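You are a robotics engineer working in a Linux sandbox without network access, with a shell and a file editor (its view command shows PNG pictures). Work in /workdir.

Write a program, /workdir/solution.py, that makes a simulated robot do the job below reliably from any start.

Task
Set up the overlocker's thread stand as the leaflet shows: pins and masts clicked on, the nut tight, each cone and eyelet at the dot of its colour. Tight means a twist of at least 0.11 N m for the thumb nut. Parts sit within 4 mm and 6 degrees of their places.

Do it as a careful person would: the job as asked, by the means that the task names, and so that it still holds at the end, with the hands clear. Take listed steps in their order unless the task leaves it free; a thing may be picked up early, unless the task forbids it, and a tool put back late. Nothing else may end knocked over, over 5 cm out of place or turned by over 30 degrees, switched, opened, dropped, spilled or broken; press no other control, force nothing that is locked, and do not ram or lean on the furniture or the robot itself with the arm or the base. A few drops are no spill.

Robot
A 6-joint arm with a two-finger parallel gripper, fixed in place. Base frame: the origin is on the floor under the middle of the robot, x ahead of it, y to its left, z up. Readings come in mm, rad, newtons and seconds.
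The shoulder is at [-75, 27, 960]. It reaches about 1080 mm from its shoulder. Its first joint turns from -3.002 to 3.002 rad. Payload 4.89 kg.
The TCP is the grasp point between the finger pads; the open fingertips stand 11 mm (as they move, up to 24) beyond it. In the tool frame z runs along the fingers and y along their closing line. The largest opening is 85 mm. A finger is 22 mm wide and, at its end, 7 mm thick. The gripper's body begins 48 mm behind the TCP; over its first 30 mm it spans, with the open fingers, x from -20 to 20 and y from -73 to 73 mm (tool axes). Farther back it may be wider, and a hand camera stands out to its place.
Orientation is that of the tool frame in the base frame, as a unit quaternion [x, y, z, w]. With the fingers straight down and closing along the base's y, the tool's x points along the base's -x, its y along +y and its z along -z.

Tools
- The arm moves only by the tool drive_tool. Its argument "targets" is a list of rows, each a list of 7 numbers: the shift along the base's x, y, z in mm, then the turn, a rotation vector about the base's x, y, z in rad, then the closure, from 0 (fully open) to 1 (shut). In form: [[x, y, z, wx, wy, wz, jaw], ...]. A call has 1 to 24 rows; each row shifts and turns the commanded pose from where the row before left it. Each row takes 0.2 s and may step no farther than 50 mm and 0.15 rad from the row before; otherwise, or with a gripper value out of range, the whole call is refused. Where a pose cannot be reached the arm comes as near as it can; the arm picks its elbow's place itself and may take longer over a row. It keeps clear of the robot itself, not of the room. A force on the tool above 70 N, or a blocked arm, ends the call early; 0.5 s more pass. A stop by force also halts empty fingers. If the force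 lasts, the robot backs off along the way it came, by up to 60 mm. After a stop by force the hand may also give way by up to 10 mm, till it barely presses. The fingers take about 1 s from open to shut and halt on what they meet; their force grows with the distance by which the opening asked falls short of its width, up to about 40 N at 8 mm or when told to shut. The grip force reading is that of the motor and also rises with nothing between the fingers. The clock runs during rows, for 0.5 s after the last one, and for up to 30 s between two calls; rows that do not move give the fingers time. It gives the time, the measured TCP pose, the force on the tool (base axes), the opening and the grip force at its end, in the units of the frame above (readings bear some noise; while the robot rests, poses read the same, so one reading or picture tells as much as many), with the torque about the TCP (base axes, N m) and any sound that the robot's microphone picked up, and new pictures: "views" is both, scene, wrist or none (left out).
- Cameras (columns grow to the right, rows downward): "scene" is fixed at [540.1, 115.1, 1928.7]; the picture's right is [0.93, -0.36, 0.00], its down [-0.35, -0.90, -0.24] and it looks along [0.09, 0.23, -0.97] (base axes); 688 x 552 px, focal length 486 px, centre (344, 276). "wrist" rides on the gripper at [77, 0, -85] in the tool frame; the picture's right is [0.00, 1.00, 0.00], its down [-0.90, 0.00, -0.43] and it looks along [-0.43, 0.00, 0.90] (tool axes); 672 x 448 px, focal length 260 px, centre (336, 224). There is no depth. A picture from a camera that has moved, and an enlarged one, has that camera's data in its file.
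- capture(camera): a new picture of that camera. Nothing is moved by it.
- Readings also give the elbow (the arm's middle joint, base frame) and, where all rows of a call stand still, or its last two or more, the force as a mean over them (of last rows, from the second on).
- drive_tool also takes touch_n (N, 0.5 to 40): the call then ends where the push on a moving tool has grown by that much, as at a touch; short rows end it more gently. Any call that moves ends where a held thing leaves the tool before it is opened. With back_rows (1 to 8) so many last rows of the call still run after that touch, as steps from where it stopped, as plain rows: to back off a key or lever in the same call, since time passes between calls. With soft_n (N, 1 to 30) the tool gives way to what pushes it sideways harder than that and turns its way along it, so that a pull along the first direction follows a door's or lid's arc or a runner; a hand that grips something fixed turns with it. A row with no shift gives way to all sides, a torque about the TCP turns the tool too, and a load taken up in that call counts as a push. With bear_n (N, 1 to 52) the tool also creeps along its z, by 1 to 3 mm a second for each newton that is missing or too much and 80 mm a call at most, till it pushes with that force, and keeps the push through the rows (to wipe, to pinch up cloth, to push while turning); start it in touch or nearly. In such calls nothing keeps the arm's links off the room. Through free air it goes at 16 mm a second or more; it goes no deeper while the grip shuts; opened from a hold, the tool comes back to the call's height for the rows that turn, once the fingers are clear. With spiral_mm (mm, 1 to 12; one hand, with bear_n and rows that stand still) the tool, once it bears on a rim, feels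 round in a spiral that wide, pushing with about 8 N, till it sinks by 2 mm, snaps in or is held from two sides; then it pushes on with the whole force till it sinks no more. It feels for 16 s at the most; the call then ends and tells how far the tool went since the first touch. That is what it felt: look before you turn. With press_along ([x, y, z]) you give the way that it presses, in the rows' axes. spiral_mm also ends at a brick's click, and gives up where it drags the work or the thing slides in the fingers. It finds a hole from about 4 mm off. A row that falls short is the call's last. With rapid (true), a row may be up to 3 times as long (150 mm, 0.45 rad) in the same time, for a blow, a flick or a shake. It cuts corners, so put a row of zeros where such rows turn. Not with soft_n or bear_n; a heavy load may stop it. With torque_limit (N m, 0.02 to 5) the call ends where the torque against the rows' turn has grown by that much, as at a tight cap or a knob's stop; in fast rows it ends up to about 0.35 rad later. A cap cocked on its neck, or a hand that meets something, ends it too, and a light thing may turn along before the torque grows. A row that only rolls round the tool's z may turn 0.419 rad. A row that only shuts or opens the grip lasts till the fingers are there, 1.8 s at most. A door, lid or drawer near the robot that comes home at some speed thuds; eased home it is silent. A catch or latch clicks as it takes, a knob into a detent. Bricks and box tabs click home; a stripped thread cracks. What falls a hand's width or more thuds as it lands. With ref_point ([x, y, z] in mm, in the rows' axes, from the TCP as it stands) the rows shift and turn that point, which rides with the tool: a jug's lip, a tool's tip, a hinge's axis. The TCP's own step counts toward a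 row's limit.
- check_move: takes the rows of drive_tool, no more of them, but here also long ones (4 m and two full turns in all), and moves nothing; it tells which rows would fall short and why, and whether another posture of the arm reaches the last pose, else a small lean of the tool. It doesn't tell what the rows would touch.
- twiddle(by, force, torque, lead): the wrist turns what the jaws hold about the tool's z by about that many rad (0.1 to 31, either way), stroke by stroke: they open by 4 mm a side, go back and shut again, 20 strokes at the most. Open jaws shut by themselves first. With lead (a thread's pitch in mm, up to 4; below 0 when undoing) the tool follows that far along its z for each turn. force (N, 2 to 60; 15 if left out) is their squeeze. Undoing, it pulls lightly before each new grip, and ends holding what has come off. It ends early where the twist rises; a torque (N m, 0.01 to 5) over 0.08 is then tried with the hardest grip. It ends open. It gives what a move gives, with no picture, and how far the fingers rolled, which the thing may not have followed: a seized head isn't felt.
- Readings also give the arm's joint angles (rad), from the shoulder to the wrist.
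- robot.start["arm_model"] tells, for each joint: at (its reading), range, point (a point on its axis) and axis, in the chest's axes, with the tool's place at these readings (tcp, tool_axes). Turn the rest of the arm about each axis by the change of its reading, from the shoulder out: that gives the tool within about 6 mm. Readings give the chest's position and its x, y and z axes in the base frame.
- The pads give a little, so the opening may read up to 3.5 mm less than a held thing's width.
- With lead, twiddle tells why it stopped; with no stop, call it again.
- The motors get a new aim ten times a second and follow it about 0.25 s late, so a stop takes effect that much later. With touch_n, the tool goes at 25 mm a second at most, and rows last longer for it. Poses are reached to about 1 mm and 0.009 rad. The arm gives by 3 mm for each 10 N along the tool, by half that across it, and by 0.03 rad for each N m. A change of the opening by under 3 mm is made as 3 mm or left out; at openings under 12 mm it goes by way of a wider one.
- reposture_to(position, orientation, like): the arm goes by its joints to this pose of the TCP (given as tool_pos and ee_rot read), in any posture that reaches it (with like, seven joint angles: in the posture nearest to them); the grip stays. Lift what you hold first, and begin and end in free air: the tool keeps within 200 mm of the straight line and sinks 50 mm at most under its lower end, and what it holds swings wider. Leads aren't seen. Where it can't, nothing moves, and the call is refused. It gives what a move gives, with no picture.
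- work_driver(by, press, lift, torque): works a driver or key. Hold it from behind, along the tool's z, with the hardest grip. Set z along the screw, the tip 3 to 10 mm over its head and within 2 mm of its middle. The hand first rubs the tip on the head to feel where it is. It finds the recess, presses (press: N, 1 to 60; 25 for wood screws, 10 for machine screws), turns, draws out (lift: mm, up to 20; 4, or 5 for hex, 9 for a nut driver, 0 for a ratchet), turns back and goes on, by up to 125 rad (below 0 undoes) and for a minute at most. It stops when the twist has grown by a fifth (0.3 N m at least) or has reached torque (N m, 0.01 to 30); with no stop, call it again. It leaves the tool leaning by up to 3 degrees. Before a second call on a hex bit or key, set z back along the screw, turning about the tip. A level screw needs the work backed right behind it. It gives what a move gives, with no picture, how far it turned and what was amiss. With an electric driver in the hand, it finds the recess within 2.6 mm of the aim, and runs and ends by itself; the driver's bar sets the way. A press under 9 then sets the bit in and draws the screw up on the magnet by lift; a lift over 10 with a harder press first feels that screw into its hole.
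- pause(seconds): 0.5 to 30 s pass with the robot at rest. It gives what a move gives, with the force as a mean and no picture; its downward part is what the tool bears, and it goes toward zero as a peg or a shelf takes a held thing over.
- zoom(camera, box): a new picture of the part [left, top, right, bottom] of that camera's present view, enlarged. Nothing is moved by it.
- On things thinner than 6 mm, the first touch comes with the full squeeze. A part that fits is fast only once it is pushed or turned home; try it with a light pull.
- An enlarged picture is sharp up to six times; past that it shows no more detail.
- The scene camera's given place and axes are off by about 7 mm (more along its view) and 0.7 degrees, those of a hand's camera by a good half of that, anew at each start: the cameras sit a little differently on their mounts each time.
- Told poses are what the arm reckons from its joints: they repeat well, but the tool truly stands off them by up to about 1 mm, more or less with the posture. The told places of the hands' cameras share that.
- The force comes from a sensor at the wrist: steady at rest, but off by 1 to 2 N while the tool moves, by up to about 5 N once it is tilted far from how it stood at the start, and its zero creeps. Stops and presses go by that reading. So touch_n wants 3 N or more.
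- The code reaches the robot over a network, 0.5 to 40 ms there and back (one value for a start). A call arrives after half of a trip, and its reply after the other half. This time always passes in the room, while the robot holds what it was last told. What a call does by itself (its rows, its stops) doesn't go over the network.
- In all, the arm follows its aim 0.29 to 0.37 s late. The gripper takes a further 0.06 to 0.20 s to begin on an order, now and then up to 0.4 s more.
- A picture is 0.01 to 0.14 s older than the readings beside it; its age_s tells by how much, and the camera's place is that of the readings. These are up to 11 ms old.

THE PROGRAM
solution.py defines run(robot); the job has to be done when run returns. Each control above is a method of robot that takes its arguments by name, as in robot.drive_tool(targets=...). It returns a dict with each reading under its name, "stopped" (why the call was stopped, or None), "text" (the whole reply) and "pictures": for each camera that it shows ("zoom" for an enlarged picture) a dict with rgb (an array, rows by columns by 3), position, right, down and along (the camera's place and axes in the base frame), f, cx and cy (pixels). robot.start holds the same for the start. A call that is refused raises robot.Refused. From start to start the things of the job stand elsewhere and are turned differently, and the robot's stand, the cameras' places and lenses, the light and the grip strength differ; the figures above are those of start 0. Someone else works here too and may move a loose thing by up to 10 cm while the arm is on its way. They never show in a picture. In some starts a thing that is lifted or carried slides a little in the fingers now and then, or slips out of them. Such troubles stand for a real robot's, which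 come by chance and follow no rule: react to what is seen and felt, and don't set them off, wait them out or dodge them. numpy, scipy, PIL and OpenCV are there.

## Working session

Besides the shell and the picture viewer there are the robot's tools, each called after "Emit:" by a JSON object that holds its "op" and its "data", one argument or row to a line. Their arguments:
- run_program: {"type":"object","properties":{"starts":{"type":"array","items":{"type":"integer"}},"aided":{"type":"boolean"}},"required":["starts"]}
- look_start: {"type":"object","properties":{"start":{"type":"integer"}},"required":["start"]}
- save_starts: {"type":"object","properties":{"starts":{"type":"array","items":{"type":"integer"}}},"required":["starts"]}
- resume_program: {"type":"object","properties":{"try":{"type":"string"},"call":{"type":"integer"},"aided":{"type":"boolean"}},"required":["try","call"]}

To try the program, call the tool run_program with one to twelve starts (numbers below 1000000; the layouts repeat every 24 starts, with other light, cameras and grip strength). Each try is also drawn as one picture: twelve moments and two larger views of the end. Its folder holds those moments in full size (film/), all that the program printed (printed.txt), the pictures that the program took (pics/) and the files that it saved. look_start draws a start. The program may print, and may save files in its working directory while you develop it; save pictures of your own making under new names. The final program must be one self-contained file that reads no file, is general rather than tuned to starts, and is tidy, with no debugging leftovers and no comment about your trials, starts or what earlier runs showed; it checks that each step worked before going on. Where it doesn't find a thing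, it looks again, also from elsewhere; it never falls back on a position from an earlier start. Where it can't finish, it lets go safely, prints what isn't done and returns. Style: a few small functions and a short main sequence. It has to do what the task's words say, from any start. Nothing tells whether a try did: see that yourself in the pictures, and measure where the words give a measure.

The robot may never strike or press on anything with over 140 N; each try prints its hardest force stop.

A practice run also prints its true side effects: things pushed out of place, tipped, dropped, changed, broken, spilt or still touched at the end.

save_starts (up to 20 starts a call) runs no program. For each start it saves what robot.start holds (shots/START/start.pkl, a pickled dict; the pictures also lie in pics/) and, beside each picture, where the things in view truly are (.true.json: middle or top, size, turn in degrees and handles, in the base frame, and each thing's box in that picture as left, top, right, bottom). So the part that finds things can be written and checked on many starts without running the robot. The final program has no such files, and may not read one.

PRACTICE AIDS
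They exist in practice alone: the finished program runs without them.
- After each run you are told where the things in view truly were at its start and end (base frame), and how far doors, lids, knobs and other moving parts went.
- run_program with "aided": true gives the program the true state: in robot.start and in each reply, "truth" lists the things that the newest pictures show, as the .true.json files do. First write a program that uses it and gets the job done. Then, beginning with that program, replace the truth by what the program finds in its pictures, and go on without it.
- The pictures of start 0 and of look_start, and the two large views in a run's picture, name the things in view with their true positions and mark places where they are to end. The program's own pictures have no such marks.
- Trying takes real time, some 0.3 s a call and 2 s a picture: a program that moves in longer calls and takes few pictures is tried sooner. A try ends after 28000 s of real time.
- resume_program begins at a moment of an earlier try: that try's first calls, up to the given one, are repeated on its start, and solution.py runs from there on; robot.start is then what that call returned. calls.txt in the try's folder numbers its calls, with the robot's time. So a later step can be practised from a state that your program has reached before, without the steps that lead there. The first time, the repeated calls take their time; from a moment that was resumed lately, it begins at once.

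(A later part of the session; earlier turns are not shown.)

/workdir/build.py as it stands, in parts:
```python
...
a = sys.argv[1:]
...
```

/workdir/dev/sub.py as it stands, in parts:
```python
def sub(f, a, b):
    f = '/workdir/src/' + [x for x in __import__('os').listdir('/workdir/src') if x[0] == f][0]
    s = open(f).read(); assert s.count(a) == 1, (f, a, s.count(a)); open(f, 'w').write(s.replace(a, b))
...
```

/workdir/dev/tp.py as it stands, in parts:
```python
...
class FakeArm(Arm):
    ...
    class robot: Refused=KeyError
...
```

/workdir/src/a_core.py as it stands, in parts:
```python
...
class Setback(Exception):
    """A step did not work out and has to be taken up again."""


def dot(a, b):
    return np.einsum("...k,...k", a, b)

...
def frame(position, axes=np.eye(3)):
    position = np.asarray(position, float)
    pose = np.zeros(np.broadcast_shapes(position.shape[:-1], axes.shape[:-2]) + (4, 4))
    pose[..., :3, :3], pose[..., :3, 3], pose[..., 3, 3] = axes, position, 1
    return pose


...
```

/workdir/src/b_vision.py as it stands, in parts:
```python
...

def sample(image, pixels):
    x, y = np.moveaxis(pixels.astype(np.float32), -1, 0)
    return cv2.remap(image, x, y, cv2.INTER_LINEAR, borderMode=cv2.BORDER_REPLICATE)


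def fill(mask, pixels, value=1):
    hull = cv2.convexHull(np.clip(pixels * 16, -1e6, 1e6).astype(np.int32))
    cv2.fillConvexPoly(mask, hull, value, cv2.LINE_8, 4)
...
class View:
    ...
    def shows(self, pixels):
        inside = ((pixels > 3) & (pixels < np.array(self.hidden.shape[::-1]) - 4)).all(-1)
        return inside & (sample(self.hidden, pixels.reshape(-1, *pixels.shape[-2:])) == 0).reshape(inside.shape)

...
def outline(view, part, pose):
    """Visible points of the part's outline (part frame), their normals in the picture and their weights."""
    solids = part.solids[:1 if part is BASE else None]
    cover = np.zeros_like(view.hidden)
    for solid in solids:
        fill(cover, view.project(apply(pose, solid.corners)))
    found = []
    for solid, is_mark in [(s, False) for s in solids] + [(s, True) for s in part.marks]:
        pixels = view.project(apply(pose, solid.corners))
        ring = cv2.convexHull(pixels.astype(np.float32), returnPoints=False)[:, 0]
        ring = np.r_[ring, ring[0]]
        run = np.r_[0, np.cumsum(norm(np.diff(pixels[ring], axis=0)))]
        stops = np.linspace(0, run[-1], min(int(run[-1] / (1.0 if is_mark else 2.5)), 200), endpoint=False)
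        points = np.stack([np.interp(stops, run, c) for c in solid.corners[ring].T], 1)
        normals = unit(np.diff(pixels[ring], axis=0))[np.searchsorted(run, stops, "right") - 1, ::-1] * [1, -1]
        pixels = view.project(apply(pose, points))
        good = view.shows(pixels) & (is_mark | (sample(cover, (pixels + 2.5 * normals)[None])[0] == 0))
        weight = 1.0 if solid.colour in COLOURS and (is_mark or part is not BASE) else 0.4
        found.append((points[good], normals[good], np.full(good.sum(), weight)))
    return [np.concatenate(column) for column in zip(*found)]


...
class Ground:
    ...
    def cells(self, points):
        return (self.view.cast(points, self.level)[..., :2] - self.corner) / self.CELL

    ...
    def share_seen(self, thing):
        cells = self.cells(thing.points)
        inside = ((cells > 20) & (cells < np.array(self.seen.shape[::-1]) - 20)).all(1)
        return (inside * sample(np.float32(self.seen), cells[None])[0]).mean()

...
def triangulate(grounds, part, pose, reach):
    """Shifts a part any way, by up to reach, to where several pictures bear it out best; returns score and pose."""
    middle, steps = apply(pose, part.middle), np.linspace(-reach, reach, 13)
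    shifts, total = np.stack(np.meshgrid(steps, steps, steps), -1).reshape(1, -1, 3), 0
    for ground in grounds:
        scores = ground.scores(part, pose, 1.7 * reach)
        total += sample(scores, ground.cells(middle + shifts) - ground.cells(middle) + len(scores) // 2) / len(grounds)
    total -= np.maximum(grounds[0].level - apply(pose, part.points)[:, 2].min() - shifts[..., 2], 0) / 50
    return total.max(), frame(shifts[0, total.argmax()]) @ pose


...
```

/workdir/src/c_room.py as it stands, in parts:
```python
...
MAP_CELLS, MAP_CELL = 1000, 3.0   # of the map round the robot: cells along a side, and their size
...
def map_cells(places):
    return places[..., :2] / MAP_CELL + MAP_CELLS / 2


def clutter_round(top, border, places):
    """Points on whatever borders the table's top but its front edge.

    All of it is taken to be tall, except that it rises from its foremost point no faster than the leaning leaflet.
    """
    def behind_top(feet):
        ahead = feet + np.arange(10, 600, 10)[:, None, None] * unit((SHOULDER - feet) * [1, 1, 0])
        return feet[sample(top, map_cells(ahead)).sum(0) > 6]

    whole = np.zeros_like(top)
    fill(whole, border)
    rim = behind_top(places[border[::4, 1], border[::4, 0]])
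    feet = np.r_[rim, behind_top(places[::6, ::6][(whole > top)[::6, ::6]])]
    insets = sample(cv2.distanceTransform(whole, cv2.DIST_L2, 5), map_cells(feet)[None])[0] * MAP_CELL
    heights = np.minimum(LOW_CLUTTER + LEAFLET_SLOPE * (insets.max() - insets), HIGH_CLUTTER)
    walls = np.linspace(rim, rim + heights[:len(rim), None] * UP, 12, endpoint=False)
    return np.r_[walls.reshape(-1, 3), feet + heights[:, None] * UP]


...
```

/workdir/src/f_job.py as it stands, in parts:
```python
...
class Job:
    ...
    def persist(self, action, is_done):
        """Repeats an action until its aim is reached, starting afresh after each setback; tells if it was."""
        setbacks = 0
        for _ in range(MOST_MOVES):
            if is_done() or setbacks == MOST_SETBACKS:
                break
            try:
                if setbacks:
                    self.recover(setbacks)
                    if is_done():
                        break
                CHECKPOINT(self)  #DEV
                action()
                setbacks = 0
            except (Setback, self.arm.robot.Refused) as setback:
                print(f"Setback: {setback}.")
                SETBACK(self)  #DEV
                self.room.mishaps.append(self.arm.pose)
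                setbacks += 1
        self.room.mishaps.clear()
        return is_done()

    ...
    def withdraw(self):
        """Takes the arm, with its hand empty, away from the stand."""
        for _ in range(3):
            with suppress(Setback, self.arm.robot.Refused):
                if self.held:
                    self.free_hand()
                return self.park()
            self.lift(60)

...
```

```bash
cd /workdir && cat dev/sub.py && python3 - <<'E'
exec(open('dev/sub.py').read())
sub('b','''def sample(image, pixels):
    x, y = np.moveaxis(pixels.astype(np.float32), -1, 0)
    return cv2.remap(image, x, y, cv2.INTER_LINEAR, borderMode=cv2.BORDER_REPLICATE)
''','''def sample(image, pixels):
    """The image's values at any array of pixels, which OpenCV takes only in rows of a limited length."""
    count = pixels.size // 2
    rows = np.resize(np.float32(pixels), (count // 512 + 1, 512, 2))
    values = cv2.remap(image, rows, None, cv2.INTER_LINEAR, borderMode=cv2.BORDER_REPLICATE)
    return values.reshape(-1, *image.shape[2:])[:count].reshape(pixels.shape[:-1] + image.shape[2:])
''')
sub('b','''        return inside & (sample(self.hidden, pixels.reshape(-1, *pixels.shape[-2:])) == 0).reshape(inside.shape)''','''        return inside & (sample(self.hidden, pixels) == 0)''')
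sub('b','''(sample(cover, (pixels + 2.5 * normals)[None])[0] == 0))''','''(sample(cover, pixels + 2.5 * normals) == 0))''')
sub('b','''sample(np.float32(self.seen), cells[None])[0]).mean()''','''sample(np.float32(self.seen), cells)).mean()''')
sub('c','''map_cells(feet)[None])[0] * MAP_CELL''','''map_cells(feet)) * MAP_CELL''')
sub('b','''    shifts, total = np.stack(np.meshgrid(steps, steps, steps), -1).reshape(1, -1, 3), 0''','''    shifts, total = np.stack(np.meshgrid(steps, steps, steps), -1).reshape(-1, 3), 0''')
sub('b','''frame(shifts[0, total.argmax()]) @ pose''','''frame(shifts[total.argmax()]) @ pose''')
sub('a','''    """A step did not work out and has to be taken up again."""
''','''    """A step did not work out and has to be taken up again."""


TROUBLES = (Setback, cv2.error, ValueError, IndexError)   # the latter come of pictures that give a fit nothing to go on
''')
sub('f','''            except (Setback, self.arm.robot.Refused) as setback:''','''            except (*TROUBLES, self.arm.robot.Refused) as setback:''')
sub('f','''            with suppress(Setback, self.arm.robot.Refused):
                if self.held:''','''            with suppress(*TROUBLES, self.arm.robot.Refused):
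                if self.held:''')
E
cat dev/hooks.py; cat build.py; cat src/d_plan.py
```

```text
def sub(f, a, b):
    f = '/workdir/src/' + [x for x in __import__('os').listdir('/workdir/src') if x[0] == f][0]
    s = open(f).read(); assert s.count(a) == 1, (f, a, s.count(a)); open(f, 'w').write(s.replace(a, b))
def cut(f, a, b, new):
    f = '/workdir/src/' + [x for x in __import__('os').listdir('/workdir/src') if x[0] == f][0]
    s = open(f).read(); assert s.count(a) == 1, (a, s.count(a)); i = s.index(a); j = s.index(b, i + 1) if b else len(s); open(f, 'w').write(s[:i] + new + s[j:])


# ---- development hooks
import pickle, base64, time, traceback, zlib
np.set_printoptions(precision=2, suppress=True, linewidth=220)
_D = dict(calls=0, truth=[], t0=time.time(), n=0)
_PARTS = {p.name: p for p in [BASE, PIN, HOLDER, MAST, EXTENSION, BAR, NUT, *CONES.values()]}
_SEATS = [s for step in LEAFLET for s in step]
def TRUTH(thing):
    if not _D['truth']: return ''
    t = min(_D['truth'], key=lambda t: norm(np.array(t['centre']) - thing.middle))
    return f"| true {t['name']} {np.array(t['centre']) - thing.middle} yaw {t['yaw']} tilt {t.get('tilt')} z {t.get('foot_top_z')}"
def CHECKPOINT(job):
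    r = job.room
    st = dict(room={k: v for k, v in vars(r).items() if k not in ('things', 'base')}, base=r.base.pose, mount=job.arm.mount, opening=job.arm.opening,
              things=[(t.part.name, t.pose, _SEATS.index(t.seat) if t.seat else None) for t in r.things], reading={k: v for k, v in job.arm.reading.items() if k != 'pictures'})
    pickle.dump(st, open(f"state{_D['calls']}.pkl", 'wb'))
    print(f"@call {_D['calls']} clock {job.arm.reading['clock']} real {time.time() - _D['t0']:.0f} cpu {time.process_time():.0f}")
    if STOP_AFTER is not None:
        _D['n'] += 1
        if _D['n'] > STOP_AFTER: raise SystemExit
def RESTORE(job):
    if not STATE: return False
    st = pickle.loads(zlib.decompress(base64.b64decode(STATE))); r = job.room
    vars(r).update(st['room']); r.base.pose = st['base']; job.arm.mount = st['mount']; job.arm.opening = st['opening']; job.arm.reading = st['reading']
    for t, (n, p, s) in zip(r.things, st['things']): t.pose, t.seat = p, None if s is None else _SEATS[s]
    _D['calls'] = CALL0
    return True
class _Spy:
    def __init__(s, robot):
        s.robot, s.Refused, s.start = robot, robot.Refused, robot.start
        if STATE: s.start = dict(s.start, pictures=dict(scene=dict(rgb=np.full((40, 40, 3), 99, np.uint8), position=[0, 0, 2000], right=[1, 0, 0], down=[0, -1, 0], along=[0, 0, -1], f=1, cx=1, cy=1)))
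    def __getattr__(s, name):
        def call(**kw):
            r = getattr(s.robot, name)(**kw); _D['calls'] += 1; _D['last'] = r.get('text')
            if r.get('pictures') and 'truth' in r: _D['truth'] = r['truth']
            if r.get('stopped') and 'touch_n' not in kw and 'bear_n' not in kw or r.get('heard') not in (None, 'snap'): print('   !', _D['calls'], name, r['stopped'], r.get('heard'))
            return r
        return call
_run = run
def run(robot):
    try: _run(_Spy(robot))
    except SystemExit: pass
    except Exception: print(traceback.format_exc()[-700:], _D.get('last'))
    print(f"end calls {_D['calls']} real {time.time() - _D['t0']:.0f} cpu {time.process_time():.0f} mem {__import__('resource').getrusage(0).ru_maxrss // 1000}")
_locate = locate
def locate(view, part, pose, pivot, spread, *a, **k):
    out = _locate(view, part, pose, pivot, spread, *a, **k)
    with open('fits.pkl', 'ab') as f:
        pickle.dump(dict(call=_D['calls'], cam=view.pose, hidden=zlib.compress(view.hidden.tobytes(), 1), part=part.name, pose=pose, pivot=pivot, spread=spread, out=out, truth=_D['truth']), f)
    return out
_restore = RESTORE
def RESTORE(job):
    ok = _restore(job)
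    if ok: job.room.move_base(job.room.base.pose)
    return ok
def SETBACK(job):
    _D['s'] = _D.get('s', 0) + 1
    print('   last:', str(_D.get('last'))[:300].replace('\n', ' | '))
    if _D['s'] > MAX_SETBACKS: raise SystemExit
_restore2 = RESTORE
def RESTORE(job):
    ok = _restore2(job); job.has_bearings = ok
    return ok
def _room_state(r):
    return dict(room={k: v for k, v in vars(r).items() if k not in ('things', 'base')}, base=r.base.pose, things=[(t.part.name, t.pose, _SEATS.index(t.seat) if t.seat else None) for t in r.things])
def LOOKED(job, views, target, doubtful):
    print(f"   look round {target} call {_D['calls']}")
    pickle.dump(dict(_room_state(job.room), views=[(np.uint8(np.clip(v.rgb, 0, 255)), v.hidden, v.pose, v.f, v.centre, v.camera) for v in views], target=target, doubtful=doubtful and job.room.things.index(doubtful), truth=_D['truth']), open(f"look{_D['calls']}.pkl", 'wb'))
"""build.py final | dev [stop N] [resume TRY CALL] [extra FILE]"""
import sys, glob, base64, zlib, re
a = sys.argv[1:]
s = ''.join(open(f).read() for f in sorted(glob.glob('/workdir/src/*.py')))
if a[0] == 'final':
    s = ''.join(l for l in s.splitlines(True) if '#DEV' not in l).replace('RESTORE(job) or ', '')
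else:
    stop = a[a.index('stop') + 1] if 'stop' in a else None
    state, c0 = '', 0
    if 'resume' in a:
        t, c0 = a[a.index('resume') + 1:][:2]
        state = base64.b64encode(zlib.compress(open(f'/workdir/runs/{t}/state{c0}.pkl', 'rb').read())).decode()
    s += f"\nMAX_SETBACKS = {a[a.index(chr(115)+chr(98)) + 1] if chr(115)+chr(98) in a else 3}"
    s += f'\nSTOP_AFTER = {stop}\nCALL0 = {c0}\nSTATE = "{state}"\n' + open('/workdir/dev/hooks.py').read()
    if 'extra' in a: s += open(a[a.index('extra') + 1]).read()
open('/workdir/solution.py', 'w').write(s)
compile(s, 'solution.py', 'exec'); print(len(s.splitlines()), 'lines')
# ---------------------------------------------------------------- planning

TIP_GAP, TIGHT, ROOMY = 1.8, 3.0, 25.0   # gaps: of fingertips over the table, the least elsewhere, on the way
STRADDLE, RELEASE = 18.0, 12.0           # how much wider than a thing the fingers are before and after holding it
MOST_LEAN = 75.0                         # degrees from straight down
MESH, SPAN = 32.0, 9                     # of the lattice on which ways are found: its spacing, and cells to each side
DRAG = 45.0                              # how far a thing is drawn at a time, where it cannot be taken
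MOST_SLIDE = 48.0                        # likewise, for the base where it stands too far off
BRINK = 40.0                             # how near the table's edge a thing may dip, so that a grip there is poor
HOVER = 16.0                             # how far over its seat a part is looked at


def gap(pose, boxes, points, rounded=False):
    """The distance, up to ROOMY, between a cloud of points and boxes, or cylinders, that ride on a pose."""
    local = pose[:3, :3].T @ points.T - (pose[:3, 3] @ pose[:3, :3])[:, None]
    if rounded:
        local[0], local[1] = np.sqrt(local[0] ** 2 + local[1] ** 2), 0
    low, high = boxes[:, 0, :, None], boxes[:, 1, :, None]
    local = local[:, ((local > low.min(0) - ROOMY) & (local < high.max(0) + ROOMY)).all(0)]
    outside = np.maximum(np.maximum(low - local, local - high), 0)
    return np.sqrt((outside ** 2).sum(1).min(initial=ROOMY ** 2))


def posture_cost(joints):
    """Grows with the tool's lean and toward the ends of the joints' travel; infinite beyond them."""
    lean = np.arccos(np.clip(-skeleton(joints)[-1][..., 2, 2], -1, 1)) / DEG
    margin = np.minimum(joints - JOINT_LOW, JOINT_HIGH - joints)
    cost = lean ** 2 / 80 + (np.maximum(0.3 - margin, 0) * [0, 0, 90, 30, 30, 20]).sum(-1) + abs(joints[..., 5])
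    return np.where((margin > 0).all(-1), cost, np.inf)


def cheapest(costs, surcharge):
    """The least total and its index; the costly surcharge is only worked out where it can matter."""
    best = np.inf, None
    for index in np.argsort(costs):
        if costs[index] >= best[0]:
            break
        best = min(best, (costs[index] + surcharge(index), index), key=lambda t: t[0])
    return best


class Obstacles:
    """The clutter and the things that the arm has to stay clear of."""

    def __init__(self, room, without=None):
        self.room, self.level = room, room.level
        self.points = np.concatenate([room.clutter, [[0, 0, 0]]] + [t.points for t in room.known if t is not without])
        self.tree = cKDTree(self.points)
        self.above = cache(lambda floor: self.points[self.points[:, 2] > floor + 0.5])

    def clearance(self, joints, opening, floor=None, load=None):
        """The least gap round the arm, its hand and its load; the fingertips may come down to a floor."""
        bend, first, second, third, tool = skeleton(joints)
        limbs = np.linspace([bend, first, second, third], [first, second, third, tool[:3, 3] - 115 * tool[:3, 2]], 16)
        limb_gaps = np.minimum(self.tree.query(limbs, distance_upper_bound=80)[0], limbs[..., 2] - self.level)
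        boxes = hand_boxes(opening)
        corners = apply(tool, box_corners(boxes))
        heights = corners[..., 2].min(1) - (floor or self.level)
        if floor:
            fingers = boxes[:, 1, 2] > 0
            heights[fingers] = np.where(heights[fingers] > 1, ROOMY, 0)
        gaps = [(limb_gaps - [50, 48, 45, 40]).min(), heights.min(), segment_distance(corners, bend, first).min() - 42,
                gap(tool, boxes, self.above(round(floor or self.level, 1)))]
        if load:
            part, pose = load[0], tool @ load[1]
            gaps += [gap(pose, part.boxes, self.points, rounded=not part.sides),
                     apply(pose, part.points)[:, 2].min() - self.level]
        return min(gaps)

    def crowding(self, tool, openings, rise, floor):
        """The cost of working at a pose that the tool comes straight down to from rise above."""
        joints = joints_for(raised(tool, np.linspace(0, rise, int(rise / 22) + 2)))
        if np.isinf(posture_cost(joints)).any():
            return np.inf
        least = 15.0
        for step, opening in [(joints[0], openings[0])] + [(step, openings[1]) for step in joints]:
            least = min(least, self.clearance(step, opening, floor))
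            if least < TIGHT:
                return np.inf
        return (15 - least) ** 2 / 3 + 15 * self.room.mishaps_at(tool) ** 2

    def lattice(self, start, goal, load):
        """Postures beside, above and below the direct way: their joints, points of the hand, and a toll per mm."""
        probes = np.array([[0, 0, 24], [95, 0, -100], [0, 70, -50], [0, -70, -50], [0, 0, -HAND]])
        if load:
            probes = np.r_[probes, apply(load[1], box_corners(load[0].boxes).reshape(-1, 3)[:8])]
        fine = apply(skeleton(np.linspace(start, goal, 30))[-1], probes)
        direct = skeleton(np.linspace(start, goal, int(norm(np.diff(fine, axis=0)).max(1).sum() / MESH) + 2))[-1]
        heading = (direct[-1] - direct[0])[:3, 3] * [1, 1, 0]
        aside = unit(cross(UP, heading) if norm(heading) > 60 else (direct[0, :3, 3] - SHOULDER) * [1, 1, 0])
        span = np.arange(-SPAN, SPAN + 1) * MESH
        tools = frame(span[:, None, None] * aside + span[:, None] * UP) @ direct[:, None, None]
        joints, points = joints_for(tools), apply(tools, probes)
        lowest = points[..., 2].min(-1)
        if load:
            below = apply(tools @ load[1], load[0].middle)[..., 0, :]
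            below[..., 2] = lowest
            toll = 1 + self.room.peril(below)
        else:
            toll = 1 + np.maximum(self.level + 140 - lowest, 0) / 50
        low, high = np.min([JOINT_LOW, start, goal], 0) - 0.01, np.max([JOINT_HIGH, start, goal], 0) + 0.01
        toll[((joints < low) | (joints > high)).any(-1) | (lowest < self.level - 10)] = np.inf
        return joints, points, toll

    def ray(self, joints, way, opening, load):
        """Joint angles and gaps along a straight line from a posture, for as far as it is clear."""
        leg = joints_for(frame(np.outer(np.arange(0, 150, 6), way)) @ skeleton(joints)[-1])
        gaps = np.array([self.clearance(stop, opening, load=load) for stop in leg])
        clear = np.isfinite(posture_cost(leg)) & (gaps >= np.minimum(np.maximum.accumulate(gaps), 1.5))
        count = 1 + np.cumprod(clear[1:]).sum()
        return leg[:count], gaps[:count]

    def way_out(self, joints, opening, load):
        """Joint angles along that straight line from a posture on which there is the most room."""
        ways = [unit(np.array(way)) for way in product((-1, 0, 1), (-1, 0, 1), (1, 0)) if any(way)]
        return max((self.ray(joints, way, opening, load) for way in ways), key=lambda ray: ray[1].sum())[0]

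    def route(self, start, goal, opening, load=None):
        """Joint angles along a clear way from start to goal, if need be with a straight way out and in."""
        with suppress(Setback):
            return self.lattice_route(start, goal, opening, load)
        out, back = self.way_out(start, opening, load), self.way_out(goal, opening, load)[::-1]
        return np.concatenate([out, self.lattice_route(out[-1], back[0], opening, load), back])

    def lattice_route(self, start, goal, opening, load):
        """Joint angles along the cheapest clear way over the lattice; a load is kept low and out of peril."""
        joints, points, toll = self.lattice(start, goal, load)
        first, last = (0, SPAN, SPAN), (len(joints) - 1, SPAN, SPAN)
        to_go = 1.5 * norm(points - points[last]).max(-1)
        room_at = cache(lambda node: self.clearance(joints[node], opening, load=load))
        frontier, parents = [(0.0, 0.0, first, first, 0.0)], {}
        while last not in parents:
            if not frontier:
                raise Setback("the arm finds no clear way")
            _, cost, node, parent, unchecked = heappop(frontier)
            if node in parents:
                continue
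            if unchecked:
                least = room_at(node)
                if least > 1 and least + room_at(parent) < unchecked:
                    stops = np.linspace(joints[parent], joints[node], int(unchecked / max(least, 8)) + 2)[1:-1]
                    least = min([least] + [self.clearance(stop, opening, load=load) for stop in stops])
                if least > 1:
                    cost += unchecked * ((ROOMY - least) / 5) ** 2
                    heappush(frontier, (cost + to_go[node], cost, node, parent, 0.0))
                continue
            parents[node] = parent
            near = np.array(list(product((0, 1), (-1, 0, 1), (-1, 0, 1)))) + node
            near = tuple(near[((near >= 0) & (near < toll.shape)).all(1)].T)
            lengths = norm(points[near] - points[node]).max(-1) + 1
            totals = np.where(abs(joints[near] - joints[node]).max(-1) < 0.8, cost + lengths * toll[near], np.inf)
            for other, total, length in zip(zip(*near), totals, lengths):
                if total < np.inf and other not in parents:
                    heappush(frontier, (total + to_go[other], total, other, node, length))
        nodes = [last]
        while nodes[-1] != first:
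            nodes.append(parents[nodes[-1]])
        print(f"   route {len(nodes)} nodes of {len(parents)} least {min(map(room_at, nodes)):.0f} lows {np.int32([points[n][:, 2].min() - self.level for n in nodes[::-2]])}") if load else 0  #DEV
        return np.concatenate([np.linspace(joints[a], joints[b], 7)[1:] for a, b in pairwise(nodes[::-1])])

    def passages(self, tool, entries, opening, load):
        """The least gap and the joint angles along each entry that the arm can follow to a pose."""
        for entry in entries:
            leg = joints_for(entry @ tool)
            if np.isfinite(posture_cost(leg)).all():
                least = min(self.clearance(joints, opening, load=load) for joints in leg[::3])
                if least > TIGHT:
                    yield least, leg


def entries_to(room, seat):
    """Motions that bring a part to a covered seat: from the front, along the row, or swung round the shoulder."""
    if not seat.covered:
        return []
    x, left_to_go = seat.place[0], np.linspace(1, 0, 40)
    shifts = np.array([[0, -75, 20], [0, -40, 20], [195 - x, 0, 0], [-195 - x, 0, 0]]) @ room.base.pose[:3, :3].T
    here = (room.seat_pose(seat)[:3, 3] - SHOULDER) * [1, 1, 0]
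    swings = np.arcsin(cross(unit(here), unit(here + shifts[2:]))[:, 2])
    return ([frame(np.outer(left_to_go, shift)) for shift in shifts]
            + [frame(SHOULDER) @ turn(UP, left_to_go * swing) @ frame(-SHOULDER) for swing in swings])


def viewpoints(target, leans, distances):
    """Tool poses from which the hand's camera has the target in plain sight, past the fingers."""
    sight = unit(np.array([-0.18, 0, 1]))
    return np.array([frame(target) @ turn(UP, yaw * DEG) @ turn(EY, (180 + lean) * DEG)
                     @ frame(-CAMERA[:3, 3] - distance * sight)
                     for yaw, lean, distance in product(range(0, 360, 20), leans, distances)])


@dataclass
class Move:
    """How a thing is taken and where it is put."""
    cost: float
    pick: np.ndarray      # the tool's pose as it takes the thing
    grasp: np.ndarray     # the tool's pose in the thing's frame
    width: float
    askew: float          # how much wider the thing may be for not lying square to the fingers
    floor: float          # the level that the fingertips may come down to
    goal: np.ndarray = None
    seat: Seat = None


@dataclass
class Goals:
    """Poses in which a thing may be put, each with a cost."""
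    poses: np.ndarray
    costs: np.ndarray
    ceiling: float = 0.0  # the height from which the thing has to come straight down
    lean: float = MOST_LEAN
    entries: list = ()


def rise_over(tool, opening, points):
    """How far the tool has to go up for its fingertips to be above these points."""
    return points[:, 2].max() - apply(tool, box_corners(hand_boxes(opening)))[..., 2].min() + 14


def deepest_bite(thing, height, width, axis):
    """How far the fingertips may reach past a grip, so that they stay off the table once the thing is turned up."""
    above, down, across = (height, -axis[2], axis[0]) if thing.slant < 150 else (width / 2, abs(axis[0]), axis[2])
    return 16 if thing.slant < 1 or down < 0.25 else np.clip((above - TIP_GAP - 11 * abs(across)) / down, 4, 16)


def grasps(thing, floor, skews, rolls):
    """Ways to take a thing from over a floor, with the hand square to it but for a skew and a roll in degrees."""
    part = thing.part
    sides = turn(UP, np.array([0, np.pi])) if part.sides == 1 else [np.eye(4)]
    poses = thing.pose @ part.spins()
    poses = poses[abs(poses[:, 2, 1]) < np.clip(abs(poses[:, 2, 1]).min() + 0.01, 0.12, 0.5)]
    for (rank, (height, width)), side, pose, skew, roll in product(enumerate(part.grips), sides, poses, skews, rolls):
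        station, askew = frame([0, 0, height]) @ side, 0.5 * (abs(skew) + abs(roll))
        pivot, tip = frame((pose @ station)[:3, 3]), fingertip(width)
        squared = pivot @ turn(UP, skew * DEG) @ inv(pivot) @ pose @ turn(UP, roll * DEG)
        depth = pivot[2, 3] - floor - TIP_GAP - abs(squared[2, 1]) * ((width + askew + STRADDLE) / 2 + 7)
        for pitched in station @ turn(EY, np.arange(0, 360, 5) * DEG):
            up = (squared @ pitched)[2, :3]
            if up[2] < -np.cos(MOST_LEAN * DEG) and depth > 3:
                bite = deepest_bite(thing, height, width, pitched[2, :3])
                centre, lowest = np.array([0, 0, tip - bite]), np.array([-11 * np.clip(6 * up[0], -1, 1), 0, tip])
                grasp = pitched @ frame(max(1 - depth / dot(centre - lowest, up), 0) * (centre - lowest) - centre)
                cost = 6 * rank + 5 * askew + 16 - bite + max(part.middle[2] - 15 - height, 0)
                yield Move(cost, squared @ grasp, grasp, width, askew, floor)


def best_goal(obstacles, part, grasp, width, goals):
    """The cost and the pose of the goal to which a part, so grasped, is best brought."""
    tools = goals.poses @ grasp
    costs = goals.costs + posture_cost(joints_for(tools))
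    costs[(tools[:, 2, 2] > -np.cos((goals.lean + 1) * DEG)) | (abs(tools[:, 2, 1]) > 0.12)] = np.inf

    def crowding(k):
        points = apply(goals.poses[k], part.points)
        rise = max(rise_over(tools[k], width, points), goals.ceiling - goals.poses[k, 2, 3], HOVER)
        cost = obstacles.crowding(tools[k], (width, width + RELEASE), rise, points[:, 2].min())
        if goals.entries and np.isfinite(cost):
            hover = raised(tools[k], goals.ceiling - goals.poses[k, 2, 3])
            if not any(least > 8 for least, _ in obstacles.passages(hover, goals.entries, width, (part, inv(grasp)))):
                return np.inf
        return cost

    cost, k = cheapest(costs, crowding)
    return cost, None if k is None else goals.poses[k]


def plan_move(room, thing, goals, skews=(0,), rolls=(0,)):
    """The best way to take a thing to one of the goals, or None."""
    part, obstacles, points = thing.part, Obstacles(room, without=thing), thing.points
    floors = [max(points[:, 2].min(), room.level)]
    if room.off_plate(points).min() < 30 and abs(floors[0] - room.level - PLATE) > 0.5:
        floors.append(room.level + PLATE)
    moves, endings = [move for floor in floors for move in grasps(thing, floor, skews, rolls)], {}

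    def ending(move):
        key = move.grasp.round(1).tobytes()
        if key not in endings:
            fits = all(gap(move.grasp, hand_boxes(move.width + spare), part.points) > 1 for spare in (5, STRADDLE))
            endings[key] = best_goal(obstacles, part, move.grasp, move.width, goals) if fits else (np.inf, None)
        return endings[key]

    def surcharge(k):
        move = moves[k]
        opening = move.width + move.askew + STRADDLE
        if gap(move.pick, hand_boxes(opening), points) < 1:
            return np.inf
        rise = max(rise_over(move.pick, opening, points), 40)
        cost = obstacles.crowding(move.pick, (move.width, opening), rise, move.floor)
        return cost if np.isinf(cost) else cost + ending(move)[0]

    picks = np.array([move.pick for move in moves]).reshape(-1, 4, 4)
    overhangs = np.maximum(BRINK - room.inset(apply(picks, fingertip(0) * UP)[:, 0]), 0)
    cost, k = cheapest([move.cost for move in moves] + posture_cost(joints_for(picks)) + 6 * overhangs, surcharge)
    return None if k is None else replace(moves[k], cost=cost, goal=ending(moves[k])[1])


def plan_touch(room, thing, spots, shifts, leans=(0,)):
    """The tool pose that best puts the shut fingertips on one of some spots of a thing, and the best shift from there.

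    The shifts are given with a cost each; the earlier spots are preferred.
    """
    obstacles, options = Obstacles(room, without=thing), []
    for (rank, spot), (shift, cost), yaw, lean in product(enumerate(spots), shifts, range(0, 360, 30), leans):
        tip = np.array([11 * np.sign(lean), 0, fingertip(0)])
        tool = frame(spot) @ turn(UP, yaw * DEG) @ turn(EY, (180 - lean) * DEG) @ frame(-tip)
        options.append((cost + 5 * rank, tool, shift, spot[2] - 2))

    def crowding(k):
        _, tool, shift, floor = options[k]
        return sum(obstacles.crowding(frame(share * shift) @ tool, (0, 0), 30, floor) for share in (0, 0.5, 1)) / 3

    costs, tools, shifts, _ = map(np.array, zip(*options))
    _, k = cheapest(costs + posture_cost(joints_for(tools)), crowding)
    if k is None:
        raise Setback(f"the fingers cannot get at the {thing.part.name}")
    return tools[k], shifts[k]


def plan_drag(room, thing):
    """Where to touch a thing, and how to shift it toward open table; a bar on its side is tipped over."""
    points, tree = thing.points, Obstacles(room, without=thing).tree
    line = apply(thing.pose, np.outer([0, 0.3, -0.3], EX * 256 if thing.part is BAR else UP * thing.part.radius))
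    line += thing.middle - line[0]
    spots = [points[np.argmax(points[:, 2] - norm((points - place)[:, :2]))] for place in line]
    shifts = DRAG * turn(UP, np.arange(0, 360, 30) * DEG)[:, :3, 0]
    if thing.part is BAR and abs(thing.pose[2, 1]) > 0.7:
        shifts = DRAG * unit(thing.pose[None, :3, 2] * [-1, -1, 0])
    spare = [np.mean([np.sqrt(tree.query(points + share * shift)[0].clip(0, 40)) for share in (0.2, 0.5, 1)])
             for shift in shifts]
    costs = 60 * (room.peril(thing.middle + shifts) / 4 - spare)
    return plan_touch(room, thing, spots, sorted(zip(shifts, costs), key=lambda t: t[1])[:3], (0, 25, 50, 65))


def overreach(base):
    """By how much a base stands too far off for the hand to put on the nut and the outer cones."""
    places = apply(base, np.array([[0, POST_Y, 0], [ROW["yellow"], -130, 0], [ROW["blue"], -130, 0]]))
    return (norm((places - SHOULDER)[..., :2]) - [NUT_REACH, CONE_REACH, CONE_REACH]).max(-1)


def plan_slide(room):
    """A tool pose for holding the base by its post, if there is room, and a shift that brings the base nearer."""
    obstacles, inward = Obstacles(room, without=room.base), unit((SHOULDER - room.post[:3, 3]) * [1, 1, 0])
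    tools = raised(room.post, fingertip(POST_WIDTH) + 3) @ MAST.spins() @ turn(EY, np.pi)
    _, k = cheapest(posture_cost(joints_for(tools)),
                    lambda k: obstacles.crowding(tools[k], (POST_WIDTH, POST_WIDTH + STRADDLE), 35, room.post[2, 3]))
    ways = turn(UP, np.arange(-40, 41, 10) * DEG)[:, :3, :3] @ inward
    shifts = np.concatenate([length * ways for length in np.linspace(12, MOST_SLIDE, 10)])
    points = np.concatenate([thing.points for thing in room.loose])
    gaps = np.array([room.off_plate(points - shift).min(initial=12) for shift in shifts])
    costs = 2 * np.maximum(overreach(frame(shifts) @ room.base.pose), -10) + norm(shifts) / 2 - 2 * gaps
    return None if k is None else tools[k], shifts[costs.argmin()]


def free_spots(room, thing, tilt):
    """Goals at which a thing can rest with room round it and within easy reach."""
    rest = thing.part.resting(tilt, 0)
    spots = room.spots * [1, 1, 0] + room.level * UP
    spare = cKDTree(Obstacles(room, without=thing).points[:, :2]).query(spots[:, :2])[0]
    spare -= norm(apply(rest, thing.part.points)[:, :2]).max()
    costs = (norm(spots - thing.middle) / 20 + np.maximum(75 - spare, 0) + 6 * room.peril(spots + 50 * UP)
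             + np.maximum(abs(norm((spots - SHOULDER)[:, :2]) - EASY_REACH) - 90, 0) / 4)
    costs[spare < 25] = np.inf
    if tilt == thing.tilt and tilt % 180 == 0:
        costs[norm((spots - thing.middle)[:, :2]) < 40] = np.inf
    chosen = []
    while len(chosen) < 8 and np.isfinite(costs.min()):
        chosen.append((spots[costs.argmin()], costs.min()))
        costs[norm(spots - chosen[-1][0]) < 60] = np.inf
    if not chosen:
        raise Setback("the table has no free spot")
    sides = turn(UP, np.array([0, np.pi] if tilt % 180 else [0.0]))
    turns = (turn(UP, np.arange(0, 360, 20) * DEG)[:, None] @ rest @ sides).reshape(-1, 4, 4)
    return Goals(np.concatenate([frame(spot) @ turns for spot, _ in chosen]),
                 np.repeat([cost for _, cost in chosen], len(turns)))


def lies_well(obstacles, part, pose):
    """Tells if a leaning hand has room to stand a part up from where it lies, and the table is under it."""
    heading, middle = np.arctan2(pose[1, 2], pose[0, 2]), apply(pose, part.middle)[0]
    joints = joints_for(frame(middle + 22 * UP) @ turn(UP, heading) @ turn(EY, 230 * DEG))
    return (pose[2, 2] > -0.5 and posture_cost(joints) < 50 and obstacles.clearance(joints, 40, obstacles.level) > 12
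            and obstacles.room.inset(middle) > BRINK)


def places_to_lay(room, thing):
    goals, obstacles = free_spots(room, thing, thing.part.rests[1]), Obstacles(room, without=thing)
    goals.costs += [140 if lies_well(obstacles, thing.part, pose) else np.inf for pose in goals.poses]
    return goals


def seat_goals(room, seat):
    """Goals for a part on its seat, each way round that it fits."""
    part, home = seat.part, room.seat_pose(seat)
    poses = np.concatenate([raised(home, slide) @ part.spins() for slide in part.slides])
    return Goals(poses, 4 * (poses[:, 2, 3] - home[2, 3]), home[2, 3] + part.depth + HOVER, part.lean,
                 entries_to(room, seat))


def plan(room, thing, seat):
    """The next move of a thing: to its seat, else upright within easy reach, else to lie where it can be stood up."""
    move = thing.upright and not room.is_astray(thing) and plan_move(room, thing, seat_goals(room, seat))
    if move:
        return replace(move, seat=seat)
    move = plan_move(room, thing, free_spots(room, thing, 0))
    if not (thing.upright or thing.part is BAR or move and lies_well(Obstacles(room, thing), thing.part, thing.pose)):
        goals = places_to_lay(room, thing)
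        move = min(filter(None, [move, plan_move(room, thing, goals)]), key=lambda move: move.cost, default=None)
        move = move or plan_move(room, thing, goals, (0, -12, 12, -24, 24), (0, -10, 10, -20, 20))
    return move and replace(move, cost=move.cost + 200)
```

```bash
cd /workdir && python3 build.py final && python3 - <<'E'
import numpy as np, cv2, time
import solution as S
def old(image, pixels):
    x, y = np.moveaxis(pixels.astype(np.float32), -1, 0)
    return cv2.remap(image, x, y, cv2.INTER_LINEAR, borderMode=cv2.BORDER_REPLICATE)
r=np.random.default_rng(0)
for im in (r.random((300,400)).astype('f'), r.random((300,400,3)).astype('f'), r.random((300,400,2)).astype('f'), np.uint8(r.random((300,400))>.5)):
    for sh in ((1,7),(9,2000),(1000,1000),(3000,300),(1,512)):
        p=r.random(sh+(2,))*420-10
        t=time.time(); a=old(im,p); t1=time.time(); b=S.sample(im,p); t2=time.time()
        print(im.shape, sh, a.shape==b.shape, abs(a.astype(float)-b).max(), a.dtype==b.dtype, round(t1-t,4), round(t2-t1,4))
    print(S.sample(im,np.zeros((0,2))).shape, S.sample(im,np.zeros((9,40000,2))).shape, S.sample(im,np.zeros((5,2))).shape)
E
awk 'length>120' solution.py; python3 build.py dev sb 25
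```

```text
2180 lines
(300, 400) (1, 7) True 0.0 True 0.0003 0.0001
(300, 400) (9, 2000) True 0.0 True 0.0004 0.0002
(300, 400) (1000, 1000) True 0.0 True 0.0272 0.0478
(300, 400) (3000, 300) True 0.0 True 0.0252 0.0173
(300, 400) (1, 512) True 0.0 True 0.0001 0.0024
(0,) (9, 40000) (5,)
(300, 400, 3) (1, 7) True 0.0 True 0.0001 0.0
(300, 400, 3) (9, 2000) True 0.0 True 0.0007 0.0006
(300, 400, 3) (1000, 1000) True 0.0 True 0.0256 0.0318
(300, 400, 3) (3000, 300) True 0.0 True 0.0183 0.0187
(300, 400, 3) (1, 512) True 0.0 True 0.0004 0.0012
(0, 3) (9, 40000, 3) (5, 3)
(300, 400, 2) (1, 7) True 0.0 True 0.0001 0.0
(300, 400, 2) (9, 2000) True 0.0 True 0.0006 0.0007
(300, 400, 2) (1000, 1000) True 0.0 True 0.0205 0.0186
(300, 400, 2) (3000, 300) True 0.0 True 0.0192 0.0167
(300, 400, 2) (1, 512) True 0.0 True 0.0001 0.0012
(0, 2) (9, 40000, 2) (5, 2)
(300, 400) (1, 7) True 0.0 True 0.0001 0.0
(300, 400) (9, 2000) True 0.0 True 0.0003 0.0002
(300, 400) (1000, 1000) True 0.0 True 0.016 0.0145
(300, 400) (3000, 300) True 0.0 True 0.0116 0.0112
(300, 400) (1, 512) True 0.0 True 0.0001 0.0001
(0,) (9, 40000) (5,)
2283 lines
```

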